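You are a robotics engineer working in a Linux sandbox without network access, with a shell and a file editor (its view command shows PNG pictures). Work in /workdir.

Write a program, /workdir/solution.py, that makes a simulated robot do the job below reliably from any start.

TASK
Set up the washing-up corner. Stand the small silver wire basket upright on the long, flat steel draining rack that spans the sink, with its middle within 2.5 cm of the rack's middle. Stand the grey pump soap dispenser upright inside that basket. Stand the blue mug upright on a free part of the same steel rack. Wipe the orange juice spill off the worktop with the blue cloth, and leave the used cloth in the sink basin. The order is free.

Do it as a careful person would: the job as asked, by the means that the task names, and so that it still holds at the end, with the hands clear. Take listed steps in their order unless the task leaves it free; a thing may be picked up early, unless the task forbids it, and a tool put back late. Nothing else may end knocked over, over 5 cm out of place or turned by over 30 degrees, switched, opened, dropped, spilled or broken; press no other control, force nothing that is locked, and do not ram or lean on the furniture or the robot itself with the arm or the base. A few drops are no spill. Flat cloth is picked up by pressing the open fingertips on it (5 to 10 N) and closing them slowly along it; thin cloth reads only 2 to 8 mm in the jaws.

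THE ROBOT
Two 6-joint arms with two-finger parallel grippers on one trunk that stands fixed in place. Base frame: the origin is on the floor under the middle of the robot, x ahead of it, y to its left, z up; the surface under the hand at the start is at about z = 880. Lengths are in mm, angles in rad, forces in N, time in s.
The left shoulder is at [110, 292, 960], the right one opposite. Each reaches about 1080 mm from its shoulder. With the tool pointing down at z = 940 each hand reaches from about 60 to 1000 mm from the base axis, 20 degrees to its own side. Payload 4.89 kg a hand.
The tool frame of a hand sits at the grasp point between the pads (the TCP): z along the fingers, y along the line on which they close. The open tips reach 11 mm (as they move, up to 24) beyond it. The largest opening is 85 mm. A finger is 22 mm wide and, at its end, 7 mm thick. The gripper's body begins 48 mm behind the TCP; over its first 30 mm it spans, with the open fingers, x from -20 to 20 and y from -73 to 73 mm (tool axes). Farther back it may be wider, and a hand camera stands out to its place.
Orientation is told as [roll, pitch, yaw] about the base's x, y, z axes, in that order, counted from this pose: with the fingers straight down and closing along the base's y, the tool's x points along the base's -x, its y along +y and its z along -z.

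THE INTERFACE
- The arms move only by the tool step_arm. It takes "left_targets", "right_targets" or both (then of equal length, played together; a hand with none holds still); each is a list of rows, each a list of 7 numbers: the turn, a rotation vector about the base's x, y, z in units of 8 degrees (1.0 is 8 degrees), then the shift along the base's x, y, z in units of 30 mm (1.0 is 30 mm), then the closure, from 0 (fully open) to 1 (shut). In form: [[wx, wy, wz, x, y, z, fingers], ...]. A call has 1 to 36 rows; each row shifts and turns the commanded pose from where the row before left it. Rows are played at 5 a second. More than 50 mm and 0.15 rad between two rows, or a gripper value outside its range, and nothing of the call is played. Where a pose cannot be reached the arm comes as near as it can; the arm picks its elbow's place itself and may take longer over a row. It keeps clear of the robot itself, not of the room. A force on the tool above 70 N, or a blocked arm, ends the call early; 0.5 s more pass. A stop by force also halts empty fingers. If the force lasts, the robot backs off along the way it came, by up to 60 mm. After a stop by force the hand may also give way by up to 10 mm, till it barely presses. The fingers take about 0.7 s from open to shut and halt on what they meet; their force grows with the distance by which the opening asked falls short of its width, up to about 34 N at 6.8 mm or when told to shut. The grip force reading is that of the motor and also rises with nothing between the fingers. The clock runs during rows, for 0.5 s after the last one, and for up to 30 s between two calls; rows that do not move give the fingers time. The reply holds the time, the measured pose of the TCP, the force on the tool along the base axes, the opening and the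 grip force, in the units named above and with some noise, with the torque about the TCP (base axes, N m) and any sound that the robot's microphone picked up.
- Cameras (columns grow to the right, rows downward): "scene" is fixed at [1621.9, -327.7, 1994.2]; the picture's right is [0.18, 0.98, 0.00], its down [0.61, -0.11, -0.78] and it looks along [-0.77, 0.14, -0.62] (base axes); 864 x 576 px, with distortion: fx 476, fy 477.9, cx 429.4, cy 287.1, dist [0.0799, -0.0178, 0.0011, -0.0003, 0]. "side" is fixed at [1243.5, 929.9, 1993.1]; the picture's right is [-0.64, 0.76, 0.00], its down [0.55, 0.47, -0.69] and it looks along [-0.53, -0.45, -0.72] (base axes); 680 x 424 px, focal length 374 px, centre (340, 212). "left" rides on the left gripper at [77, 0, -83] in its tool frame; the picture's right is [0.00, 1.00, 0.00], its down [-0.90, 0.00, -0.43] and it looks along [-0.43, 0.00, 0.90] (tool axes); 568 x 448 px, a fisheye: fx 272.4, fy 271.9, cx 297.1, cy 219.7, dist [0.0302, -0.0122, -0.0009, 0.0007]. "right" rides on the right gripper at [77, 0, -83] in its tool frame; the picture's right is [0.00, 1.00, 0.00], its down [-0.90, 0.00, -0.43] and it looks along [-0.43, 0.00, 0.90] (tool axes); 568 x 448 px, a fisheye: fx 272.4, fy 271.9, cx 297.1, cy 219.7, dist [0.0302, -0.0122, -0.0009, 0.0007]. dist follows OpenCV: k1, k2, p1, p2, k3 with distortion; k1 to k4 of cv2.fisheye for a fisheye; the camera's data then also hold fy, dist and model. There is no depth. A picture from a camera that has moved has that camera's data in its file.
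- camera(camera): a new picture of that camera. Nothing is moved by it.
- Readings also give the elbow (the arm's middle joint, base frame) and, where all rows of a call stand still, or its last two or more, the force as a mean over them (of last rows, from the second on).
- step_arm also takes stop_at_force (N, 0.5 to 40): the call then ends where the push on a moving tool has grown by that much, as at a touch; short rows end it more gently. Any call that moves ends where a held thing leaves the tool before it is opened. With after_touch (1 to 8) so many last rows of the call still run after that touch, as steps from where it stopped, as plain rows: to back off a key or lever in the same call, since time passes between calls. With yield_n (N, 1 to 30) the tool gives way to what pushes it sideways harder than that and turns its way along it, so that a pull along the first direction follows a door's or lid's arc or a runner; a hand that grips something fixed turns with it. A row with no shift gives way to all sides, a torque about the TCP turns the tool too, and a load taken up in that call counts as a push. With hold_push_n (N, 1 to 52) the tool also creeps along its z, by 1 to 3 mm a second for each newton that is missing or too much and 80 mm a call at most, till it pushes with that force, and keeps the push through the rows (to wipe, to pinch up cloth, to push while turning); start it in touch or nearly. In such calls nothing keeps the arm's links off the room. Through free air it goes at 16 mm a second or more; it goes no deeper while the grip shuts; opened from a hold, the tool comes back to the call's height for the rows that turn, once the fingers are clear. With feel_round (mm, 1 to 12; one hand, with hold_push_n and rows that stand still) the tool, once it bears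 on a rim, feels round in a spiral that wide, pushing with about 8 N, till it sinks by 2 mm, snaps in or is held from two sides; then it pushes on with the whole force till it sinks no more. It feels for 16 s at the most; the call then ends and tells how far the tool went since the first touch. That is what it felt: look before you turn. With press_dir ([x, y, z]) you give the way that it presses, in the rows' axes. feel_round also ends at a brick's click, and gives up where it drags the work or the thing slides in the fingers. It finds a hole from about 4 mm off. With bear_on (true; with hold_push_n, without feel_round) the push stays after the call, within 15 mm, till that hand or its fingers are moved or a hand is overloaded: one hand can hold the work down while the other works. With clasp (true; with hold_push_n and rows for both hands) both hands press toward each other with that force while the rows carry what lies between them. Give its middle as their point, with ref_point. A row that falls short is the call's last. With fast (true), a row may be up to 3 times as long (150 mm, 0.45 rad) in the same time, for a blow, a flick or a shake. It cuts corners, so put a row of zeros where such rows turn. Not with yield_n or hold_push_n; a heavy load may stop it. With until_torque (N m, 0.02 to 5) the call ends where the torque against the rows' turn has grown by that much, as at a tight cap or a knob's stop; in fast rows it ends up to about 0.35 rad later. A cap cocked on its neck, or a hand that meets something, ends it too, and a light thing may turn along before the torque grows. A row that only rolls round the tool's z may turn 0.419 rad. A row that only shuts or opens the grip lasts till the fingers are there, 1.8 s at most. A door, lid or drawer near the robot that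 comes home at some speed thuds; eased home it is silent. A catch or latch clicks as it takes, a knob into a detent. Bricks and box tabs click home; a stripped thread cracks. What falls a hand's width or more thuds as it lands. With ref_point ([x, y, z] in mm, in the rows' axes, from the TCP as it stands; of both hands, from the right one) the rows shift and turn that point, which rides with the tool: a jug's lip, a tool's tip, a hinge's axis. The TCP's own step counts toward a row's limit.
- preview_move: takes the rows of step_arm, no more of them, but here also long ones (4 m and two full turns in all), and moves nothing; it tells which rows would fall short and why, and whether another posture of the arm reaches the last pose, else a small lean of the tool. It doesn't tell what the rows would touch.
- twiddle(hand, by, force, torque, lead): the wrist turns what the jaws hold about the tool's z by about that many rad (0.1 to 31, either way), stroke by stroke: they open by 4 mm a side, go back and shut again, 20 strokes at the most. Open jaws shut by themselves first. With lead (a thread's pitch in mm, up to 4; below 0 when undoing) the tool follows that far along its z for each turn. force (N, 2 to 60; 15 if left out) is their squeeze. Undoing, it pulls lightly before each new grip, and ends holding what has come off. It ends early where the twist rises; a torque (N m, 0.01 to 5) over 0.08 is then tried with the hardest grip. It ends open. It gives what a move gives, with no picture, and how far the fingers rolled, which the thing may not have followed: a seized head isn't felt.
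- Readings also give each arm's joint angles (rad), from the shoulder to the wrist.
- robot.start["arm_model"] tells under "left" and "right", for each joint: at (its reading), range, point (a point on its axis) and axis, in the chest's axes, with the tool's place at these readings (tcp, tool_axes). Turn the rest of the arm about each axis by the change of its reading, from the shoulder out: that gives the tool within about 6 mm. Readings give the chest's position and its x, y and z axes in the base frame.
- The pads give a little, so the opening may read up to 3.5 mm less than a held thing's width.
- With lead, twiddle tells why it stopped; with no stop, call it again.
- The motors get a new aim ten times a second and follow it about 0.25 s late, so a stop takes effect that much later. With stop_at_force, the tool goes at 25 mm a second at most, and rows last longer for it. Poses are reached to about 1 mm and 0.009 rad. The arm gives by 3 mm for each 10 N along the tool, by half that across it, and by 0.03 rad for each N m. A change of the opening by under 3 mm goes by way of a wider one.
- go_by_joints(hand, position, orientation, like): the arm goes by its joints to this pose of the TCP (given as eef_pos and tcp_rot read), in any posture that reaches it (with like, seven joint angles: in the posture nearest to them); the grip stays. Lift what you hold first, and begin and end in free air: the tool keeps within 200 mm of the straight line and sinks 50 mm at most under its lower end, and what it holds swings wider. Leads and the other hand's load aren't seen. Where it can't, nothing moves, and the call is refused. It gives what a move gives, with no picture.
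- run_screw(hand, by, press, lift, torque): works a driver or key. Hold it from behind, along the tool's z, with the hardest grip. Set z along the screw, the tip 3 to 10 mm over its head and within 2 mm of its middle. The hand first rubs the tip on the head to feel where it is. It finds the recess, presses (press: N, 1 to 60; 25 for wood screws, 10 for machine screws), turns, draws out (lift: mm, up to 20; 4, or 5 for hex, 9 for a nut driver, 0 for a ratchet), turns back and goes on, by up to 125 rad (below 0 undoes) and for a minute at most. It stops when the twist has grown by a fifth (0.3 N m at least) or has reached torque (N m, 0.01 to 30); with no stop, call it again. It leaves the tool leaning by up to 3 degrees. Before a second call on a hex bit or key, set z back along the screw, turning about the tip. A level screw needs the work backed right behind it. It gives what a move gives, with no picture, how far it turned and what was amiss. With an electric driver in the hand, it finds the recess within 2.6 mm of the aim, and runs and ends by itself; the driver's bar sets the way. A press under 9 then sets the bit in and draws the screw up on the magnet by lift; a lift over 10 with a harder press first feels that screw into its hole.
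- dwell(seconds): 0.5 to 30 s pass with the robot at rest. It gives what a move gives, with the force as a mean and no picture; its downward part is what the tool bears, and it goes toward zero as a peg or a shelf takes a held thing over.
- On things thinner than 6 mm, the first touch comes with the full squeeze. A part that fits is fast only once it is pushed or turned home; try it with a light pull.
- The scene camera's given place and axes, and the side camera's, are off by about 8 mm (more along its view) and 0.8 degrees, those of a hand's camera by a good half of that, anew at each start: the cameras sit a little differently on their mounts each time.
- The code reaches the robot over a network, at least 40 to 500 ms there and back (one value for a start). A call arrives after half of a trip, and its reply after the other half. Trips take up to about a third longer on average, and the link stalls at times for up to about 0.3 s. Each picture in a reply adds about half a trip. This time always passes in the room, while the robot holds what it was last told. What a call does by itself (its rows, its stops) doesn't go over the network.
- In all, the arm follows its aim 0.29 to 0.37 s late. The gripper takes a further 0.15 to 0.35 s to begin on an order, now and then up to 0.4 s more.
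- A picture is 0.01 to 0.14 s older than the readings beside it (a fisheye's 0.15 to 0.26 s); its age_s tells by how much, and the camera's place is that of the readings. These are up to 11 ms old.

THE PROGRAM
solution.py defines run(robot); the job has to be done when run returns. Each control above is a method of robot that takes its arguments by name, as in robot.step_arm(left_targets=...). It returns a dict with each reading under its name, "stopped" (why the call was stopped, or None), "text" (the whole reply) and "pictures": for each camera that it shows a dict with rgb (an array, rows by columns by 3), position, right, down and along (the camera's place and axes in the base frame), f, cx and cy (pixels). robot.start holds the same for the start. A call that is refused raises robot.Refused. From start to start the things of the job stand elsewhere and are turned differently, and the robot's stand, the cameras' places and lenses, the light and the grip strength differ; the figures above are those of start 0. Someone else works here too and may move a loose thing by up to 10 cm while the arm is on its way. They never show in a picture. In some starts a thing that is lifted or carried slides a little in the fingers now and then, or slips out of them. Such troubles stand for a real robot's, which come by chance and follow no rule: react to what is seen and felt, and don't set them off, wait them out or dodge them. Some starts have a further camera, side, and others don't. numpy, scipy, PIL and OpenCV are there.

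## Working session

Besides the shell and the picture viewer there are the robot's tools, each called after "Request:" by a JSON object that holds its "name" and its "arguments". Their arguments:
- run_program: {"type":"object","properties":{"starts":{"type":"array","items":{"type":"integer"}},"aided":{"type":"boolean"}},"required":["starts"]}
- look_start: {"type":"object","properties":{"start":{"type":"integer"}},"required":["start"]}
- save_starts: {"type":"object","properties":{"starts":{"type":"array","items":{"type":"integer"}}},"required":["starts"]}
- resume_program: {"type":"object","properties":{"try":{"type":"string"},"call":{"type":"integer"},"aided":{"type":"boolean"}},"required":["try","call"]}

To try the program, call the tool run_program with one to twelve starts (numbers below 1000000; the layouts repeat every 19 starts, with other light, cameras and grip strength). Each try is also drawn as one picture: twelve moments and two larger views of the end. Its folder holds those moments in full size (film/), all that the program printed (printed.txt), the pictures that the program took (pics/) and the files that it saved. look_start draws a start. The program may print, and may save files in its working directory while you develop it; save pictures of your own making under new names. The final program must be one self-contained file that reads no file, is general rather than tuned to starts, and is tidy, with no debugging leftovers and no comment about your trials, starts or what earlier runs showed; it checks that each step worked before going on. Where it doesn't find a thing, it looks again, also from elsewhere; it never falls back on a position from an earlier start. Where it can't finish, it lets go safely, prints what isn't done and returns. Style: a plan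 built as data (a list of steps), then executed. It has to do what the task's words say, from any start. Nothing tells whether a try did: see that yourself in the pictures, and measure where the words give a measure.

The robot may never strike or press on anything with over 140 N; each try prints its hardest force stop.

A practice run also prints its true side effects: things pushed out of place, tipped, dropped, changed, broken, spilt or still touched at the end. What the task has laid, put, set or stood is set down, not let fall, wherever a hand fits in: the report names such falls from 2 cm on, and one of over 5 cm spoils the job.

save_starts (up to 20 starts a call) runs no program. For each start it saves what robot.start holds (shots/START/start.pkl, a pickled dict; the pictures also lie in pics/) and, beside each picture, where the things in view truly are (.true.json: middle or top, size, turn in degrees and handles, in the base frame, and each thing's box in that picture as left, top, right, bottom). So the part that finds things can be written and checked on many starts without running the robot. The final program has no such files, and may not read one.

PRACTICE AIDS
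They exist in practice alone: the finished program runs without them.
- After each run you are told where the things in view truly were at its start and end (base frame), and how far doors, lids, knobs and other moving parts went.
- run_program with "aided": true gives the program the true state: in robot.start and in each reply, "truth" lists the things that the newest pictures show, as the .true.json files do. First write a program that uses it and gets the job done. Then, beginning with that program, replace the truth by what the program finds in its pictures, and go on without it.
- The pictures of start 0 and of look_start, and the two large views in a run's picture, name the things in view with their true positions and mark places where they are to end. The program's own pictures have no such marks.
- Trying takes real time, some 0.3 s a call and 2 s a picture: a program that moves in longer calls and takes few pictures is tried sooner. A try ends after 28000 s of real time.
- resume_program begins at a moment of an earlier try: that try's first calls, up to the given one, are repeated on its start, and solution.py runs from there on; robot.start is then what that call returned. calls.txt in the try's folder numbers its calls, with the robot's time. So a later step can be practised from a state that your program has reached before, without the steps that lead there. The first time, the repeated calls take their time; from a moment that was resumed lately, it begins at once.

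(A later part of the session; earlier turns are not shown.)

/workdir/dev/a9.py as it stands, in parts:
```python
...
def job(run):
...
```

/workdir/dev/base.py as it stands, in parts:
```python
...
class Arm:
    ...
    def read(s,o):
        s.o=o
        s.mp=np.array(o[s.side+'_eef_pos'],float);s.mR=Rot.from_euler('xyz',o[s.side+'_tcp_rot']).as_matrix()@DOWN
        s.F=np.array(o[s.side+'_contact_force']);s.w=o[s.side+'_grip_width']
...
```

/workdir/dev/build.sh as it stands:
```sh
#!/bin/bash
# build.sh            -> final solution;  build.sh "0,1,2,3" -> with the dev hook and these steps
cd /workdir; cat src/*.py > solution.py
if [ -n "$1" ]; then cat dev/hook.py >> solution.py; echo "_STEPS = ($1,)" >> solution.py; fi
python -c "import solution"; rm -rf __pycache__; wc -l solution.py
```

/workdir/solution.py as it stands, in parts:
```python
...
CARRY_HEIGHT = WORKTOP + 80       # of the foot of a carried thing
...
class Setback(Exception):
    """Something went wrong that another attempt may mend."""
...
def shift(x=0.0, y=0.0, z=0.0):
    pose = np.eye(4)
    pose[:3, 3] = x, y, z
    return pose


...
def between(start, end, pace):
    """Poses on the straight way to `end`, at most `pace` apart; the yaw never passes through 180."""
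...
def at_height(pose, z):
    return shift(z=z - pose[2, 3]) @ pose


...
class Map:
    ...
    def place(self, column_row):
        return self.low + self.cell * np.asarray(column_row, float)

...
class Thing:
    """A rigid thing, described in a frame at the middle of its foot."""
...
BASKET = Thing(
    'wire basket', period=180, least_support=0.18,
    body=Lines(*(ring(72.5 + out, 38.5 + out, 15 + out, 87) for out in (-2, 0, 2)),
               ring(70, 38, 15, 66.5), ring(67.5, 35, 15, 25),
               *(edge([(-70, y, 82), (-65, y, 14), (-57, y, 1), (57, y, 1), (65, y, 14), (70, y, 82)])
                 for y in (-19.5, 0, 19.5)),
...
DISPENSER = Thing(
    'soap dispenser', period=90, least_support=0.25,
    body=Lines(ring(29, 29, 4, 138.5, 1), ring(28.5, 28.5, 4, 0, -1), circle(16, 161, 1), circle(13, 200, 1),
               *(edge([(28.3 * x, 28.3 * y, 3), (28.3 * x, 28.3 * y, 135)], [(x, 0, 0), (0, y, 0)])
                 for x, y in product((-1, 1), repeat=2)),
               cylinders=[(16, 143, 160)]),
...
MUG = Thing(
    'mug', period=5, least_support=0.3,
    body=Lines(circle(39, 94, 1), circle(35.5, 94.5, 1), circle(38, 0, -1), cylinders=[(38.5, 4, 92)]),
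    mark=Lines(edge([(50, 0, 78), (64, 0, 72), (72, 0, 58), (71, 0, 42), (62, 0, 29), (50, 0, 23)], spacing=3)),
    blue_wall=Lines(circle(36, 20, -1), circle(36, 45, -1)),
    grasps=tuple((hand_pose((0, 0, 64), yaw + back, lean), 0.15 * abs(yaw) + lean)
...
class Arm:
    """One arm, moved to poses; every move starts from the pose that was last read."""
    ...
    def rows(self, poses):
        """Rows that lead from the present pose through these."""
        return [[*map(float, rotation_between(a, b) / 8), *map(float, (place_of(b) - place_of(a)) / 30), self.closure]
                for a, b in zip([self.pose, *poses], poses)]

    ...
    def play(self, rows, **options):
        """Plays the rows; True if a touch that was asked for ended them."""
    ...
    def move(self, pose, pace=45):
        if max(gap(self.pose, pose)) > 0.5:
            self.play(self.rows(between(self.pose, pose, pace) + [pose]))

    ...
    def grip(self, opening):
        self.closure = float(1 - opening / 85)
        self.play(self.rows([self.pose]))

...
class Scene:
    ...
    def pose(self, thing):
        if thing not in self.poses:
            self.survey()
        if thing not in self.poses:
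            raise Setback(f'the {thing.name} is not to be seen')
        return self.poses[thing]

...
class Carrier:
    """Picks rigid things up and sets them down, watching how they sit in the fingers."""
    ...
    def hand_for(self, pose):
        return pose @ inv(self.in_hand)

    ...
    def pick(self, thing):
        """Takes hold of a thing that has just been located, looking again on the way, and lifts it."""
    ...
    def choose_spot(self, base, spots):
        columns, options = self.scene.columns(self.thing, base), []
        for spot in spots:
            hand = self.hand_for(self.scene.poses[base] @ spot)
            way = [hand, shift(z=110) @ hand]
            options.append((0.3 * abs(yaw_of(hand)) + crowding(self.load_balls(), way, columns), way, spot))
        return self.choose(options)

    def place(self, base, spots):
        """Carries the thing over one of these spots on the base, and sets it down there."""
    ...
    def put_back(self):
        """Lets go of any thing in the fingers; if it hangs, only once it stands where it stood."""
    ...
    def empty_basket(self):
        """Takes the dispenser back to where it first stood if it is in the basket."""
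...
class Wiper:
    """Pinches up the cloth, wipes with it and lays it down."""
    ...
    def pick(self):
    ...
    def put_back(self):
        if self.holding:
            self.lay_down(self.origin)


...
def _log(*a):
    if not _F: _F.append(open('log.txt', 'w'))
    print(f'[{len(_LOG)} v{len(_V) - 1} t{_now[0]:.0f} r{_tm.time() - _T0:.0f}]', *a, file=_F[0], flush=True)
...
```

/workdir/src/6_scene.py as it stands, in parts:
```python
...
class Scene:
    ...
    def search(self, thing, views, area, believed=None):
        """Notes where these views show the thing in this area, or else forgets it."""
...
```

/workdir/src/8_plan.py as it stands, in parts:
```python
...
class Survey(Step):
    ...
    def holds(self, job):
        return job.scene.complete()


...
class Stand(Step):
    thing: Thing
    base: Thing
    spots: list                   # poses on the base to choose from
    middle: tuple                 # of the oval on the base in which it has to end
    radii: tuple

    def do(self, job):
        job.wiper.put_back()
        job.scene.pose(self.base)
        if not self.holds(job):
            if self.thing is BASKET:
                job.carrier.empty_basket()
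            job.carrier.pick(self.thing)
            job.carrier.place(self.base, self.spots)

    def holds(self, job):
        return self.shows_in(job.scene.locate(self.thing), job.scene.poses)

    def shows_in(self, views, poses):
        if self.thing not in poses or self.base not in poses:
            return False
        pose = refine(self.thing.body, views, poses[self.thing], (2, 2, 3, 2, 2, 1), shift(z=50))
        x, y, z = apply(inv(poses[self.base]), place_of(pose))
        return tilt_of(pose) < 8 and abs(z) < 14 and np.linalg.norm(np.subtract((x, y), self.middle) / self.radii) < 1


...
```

View /workdir/runs/009_start37/film.png

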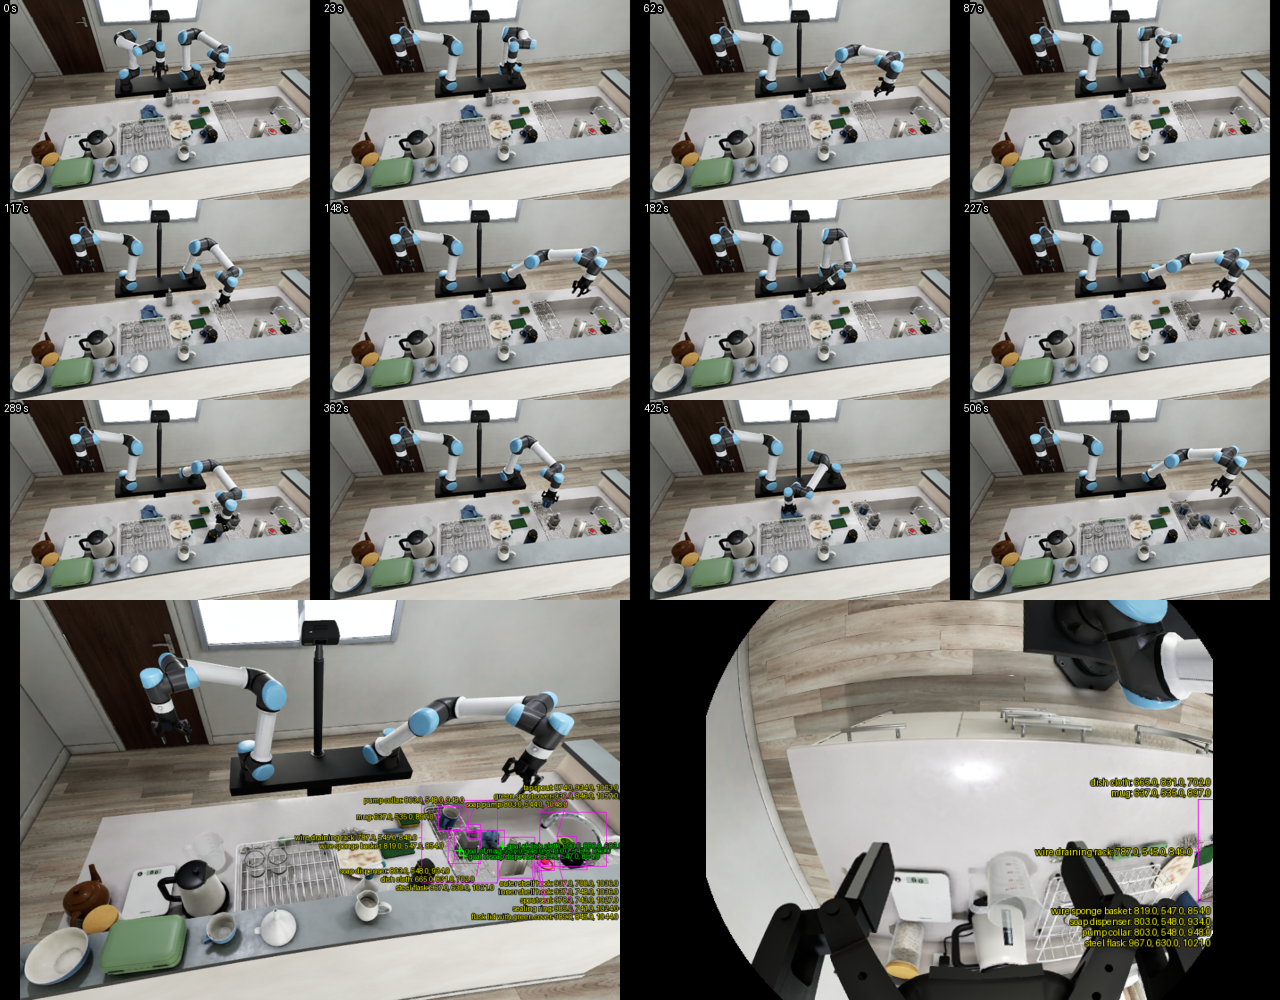

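```bash
cd /workdir; python - <<'EOF'
import re,glob
for f in sorted(glob.glob('runs/00[789]_*/log.txt')):
    k=0;out=[]
    for l in open(f):
        if re.search(r'\] pick$',l.strip()): k=0
        m=re.search(r'hand (.*?) \[.*\] (-?\d+) (0\.\d+) \[ *(\S+) +(\S+) *\] w (\S+)',l)
        if m:
            if float(m[4])>(7 if 'basket' in m[1] else 4.5): out.append(f'{m[1][-6:]}#{k}:{m[4]}/{m[5]} w{m[6]}')
            k+=1
    if out: print(f[5:-8],out)
EOF
grep -h "grip 0" runs/009_*/log.txt | awk '{print $NF}' | sort -n | tr '\n' ' '; head -c 1500 runs/009_start37/calls.txt; grep -n "grasp_force\|grip" runs/009_start37/calls.txt | head -5
```

```text
008_start1 ['penser#0:30.4/1. w58.1', 'penser#0:31.7/0.2 w58.4']
008_start11 ['mug#1:5.4/1.8 w77.2']
008_start18 ['basket#2:7.4/3.1 w5.8', 'penser#1:5.9/0.2 w58.4', 'mug#1:7.8/2.4 w77.1']
009_start17 ['basket#1:8.2/0.9 w5.4', 'mug#2:9.4/2.1 w77.2']
009_start31 ['penser#1:12.1/0. w58.6']
009_start32 ['basket#1:7.3/2.3 w5.6']
009_start37 ['mug#0:27.3/0.8 w77.7']
5.4 5.4 5.4 5.4 5.4 5.5 5.6 5.6 5.6 5.6 5.7 5.8 58.2 58.3 58.4 58.5 58.5 58.6 58.7 58.8 58.8 58.9 59.0 59.2 76.9 77.0 77.1 77.1 77.2 77.3 77.6 77.8 77.8 77.8 78.0 78.3 78.5 1 3.9 s step_arm
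2 5.1 s step_arm
3 6.2 s step_arm
4 7.7 s step_arm
5 9.2 s step_arm
6 10.5 s step_arm
7 10.7 s camera
8 13.2 s step_arm
9 14.5 s step_arm
10 14.9 s camera
11 17.7 s step_arm
12 19.0 s step_arm
13 19.3 s camera
14 22.1 s step_arm
15 23.4 s step_arm
16 23.6 s camera
17 26.0 s step_arm
18 27.3 s step_arm
19 27.5 s camera
20 31.5 s step_arm
21 32.8 s step_arm
22 33.0 s camera
23 56.3 s preview_move
24 56.6 s preview_move
25 60.9 s step_arm
26 62.2 s step_arm
27 62.4 s camera
28 62.7 s preview_move
29 66.0 s step_arm
30 67.3 s step_arm
31 67.5 s camera
32 71.8 s preview_move
33 75.5 s step_arm
34 76.8 s step_arm
35 77.1 s camera
36 77.4 s preview_move
37 81.1 s step_arm
38 82.4 s step_arm
39 82.6 s camera
40 85.5 s preview_move
41 87.3 s step_arm
42 89.2 s step_arm
43 97.0 s step_arm
44 97.2 s camera
45 99.8 s step_arm
46 100.1 s camera
47 102.2 s step_arm
48 103.5 s step_arm
49 106.2 s step_arm
50 107.9 s step_arm
51 110.2 s step_arm
52 110.4 s camera
53 111.8 s preview_move
54 117.4 s step_arm
55 117.6 s camera
56 121.2 s step_arm
57 121.4 s camera
58 123.9 s step_arm
59 125.2 s step_arm
60 126.5 s step_arm
61 131.2 s step_arm
62 134.2 s step_arm
63 135.9 s step_arm
64 137.8 s step_arm
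65 139.9 s step_arm
66 140.1 s preview_move
67 140.3 s preview_move
68 141.6 s step_arm
69 143.1 s step_arm
70 144.3 s step_arm
71 144.6 s camera
72 144.9 s preview_move
73 148.3 s step_arm
74 149.6 s step_arm
75 149.8 s camera
76 155.6 s preview_move
77 159.9 s step_arm
78 161.2 
```

```bash
cd /workdir; python - <<'EOF'
def sub(f, a, b):
    s=open(f).read(); assert s.count(a)==1,(f,a,s.count(a)); open(f,'w').write(s.replace(a,b))
f='src/8_plan.py'
sub(f,'''    radii: tuple

    def do(self, job):
        job.wiper.put_back()
        job.scene.pose(self.base)
        if not self.holds(job):
            if self.thing is BASKET:
                job.carrier.empty_basket()
            job.carrier.pick(self.thing)
            job.carrier.place(self.base, self.spots)
''','''    radii: tuple
    set_down = False              # there by the hand, rather than fallen into place

    def do(self, job):
        job.wiper.put_back()
        job.scene.pose(self.base)
        if not (self.holds(job) and self.set_down):
            self.set_down = False
            if self.thing is BASKET:
                job.carrier.empty_basket()
            job.carrier.pick(self.thing)
            job.carrier.place(self.base, self.spots)
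            self.set_down = True
''')
EOF
cat > dev/faults.py <<'EOF'

# ======================================================= FAULTS
_LAY = {14: (410, 76), 17: (288, 124), 16: (457, 43), 18: (440, 133), 1: (325, 111), 15: (334, 107), 2: (355, 125), 3: (448, 140), 9: (320, 108), 12: (354, 123), 13: (459, 8), 11: (403, 133)}
_FA = []
def _fire(*key):
    if key in _FA:
        _FA.remove(key); _log('FAULT', key); print('FAULT', key); return True
def _drop(arm):
    arm.grip(85); arm.grip(0); raise Setback('injected drop')
_place0, _lower0, _chk0, _wchk0, _play0, _sholds0 = Carrier.place, Carrier.lower, Carrier.check_hold, Wiper.check_hold, Arm.play, Stand.holds
def _place(s, base, spots):
    for part in (0.35, 0.5, 0.65, 0.8, 1.0):
        if _fire('mid', s.thing, part):
            goal = shift(-110, -130) @ s.hand_for(at_height(s.scene.poses[base] @ s.choose_spot(base, spots), CARRY_HEIGHT))
            way = between(s.arm.pose, goal, 10); s.arm.move(way[int(part * (len(way) - 1))], 30); _drop(s.arm)
    if _fire('lift', s.thing):
        s.arm.move(shift(z=-55) @ s.arm.pose); s.arm.grip(85); s.arm.move(shift(z=130) @ s.arm.pose); _drop(s.arm)
    if _fire('off', s.thing):
        spots = [shift(-45 if s.thing is BASKET else 50, 0 if s.thing is BASKET else -40) @ p for p in spots]
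        if s.thing is BASKET: _FA.append(('lie', BASKET))
    return _place0(s, base, spots)
def _lower(s, goal):
    if _fire('hover', s.thing): _drop(s.arm)
    return _lower0(s, goal)
def _wchk(s):
    y = s.arm.pose[1, 3]
    if y < -50 and _fire('cloth', 'lift') or 100 < y < 400 and _fire('cloth', 'spill') or y > 650 and _fire('cloth', 'sink'):
        s.arm.grip(85); s.arm.play(s.arm.rows([s.arm.pose] * 4)); s.arm.grip(0)
    return _wchk0(s)
def _sholds(s, job):
    r = _sholds0(s, job)
    return True if _fire('lie', s.thing) else r
Carrier.place, Carrier.lower, Wiper.check_hold, Stand.holds = _place, _lower, _wchk, _sholds
Thing.__repr__ = lambda s: s.name
_run2 = run
def run(robot):
    b = next(t for t in robot.start['truth'] if t['name'] == 'wire sponge basket')['top']
    lay = min(_LAY, key=lambda k: np.hypot(*np.subtract(_LAY[k], b[:2])))
    _FA.extend(_FAULTS[lay])
    _run2(robot)
EOF
dev/build.sh 0,1,2,3,4,5,6,7; cat dev/faults.py >> solution.py; cat >> solution.py <<'EOF'
_FAULTS = {14: [('mid', BASKET, 0.5), ('cloth', 'lift')], 17: [('hover', BASKET), ('cloth', 'sink')], 16: [('mid', DISPENSER, 0.8)], 18: [('hover', DISPENSER)],
           1: [('mid', MUG, 0.65)], 15: [('hover', MUG), ('cloth', 'spill')], 9: [('off', BASKET)], 12: [('lift', BASKET), ('lift', DISPENSER), ('lift', MUG), ('off', MUG)]}
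EOF
python -c "import solution"; rm -rf __pycache__
```

```text
1327 solution.py
```

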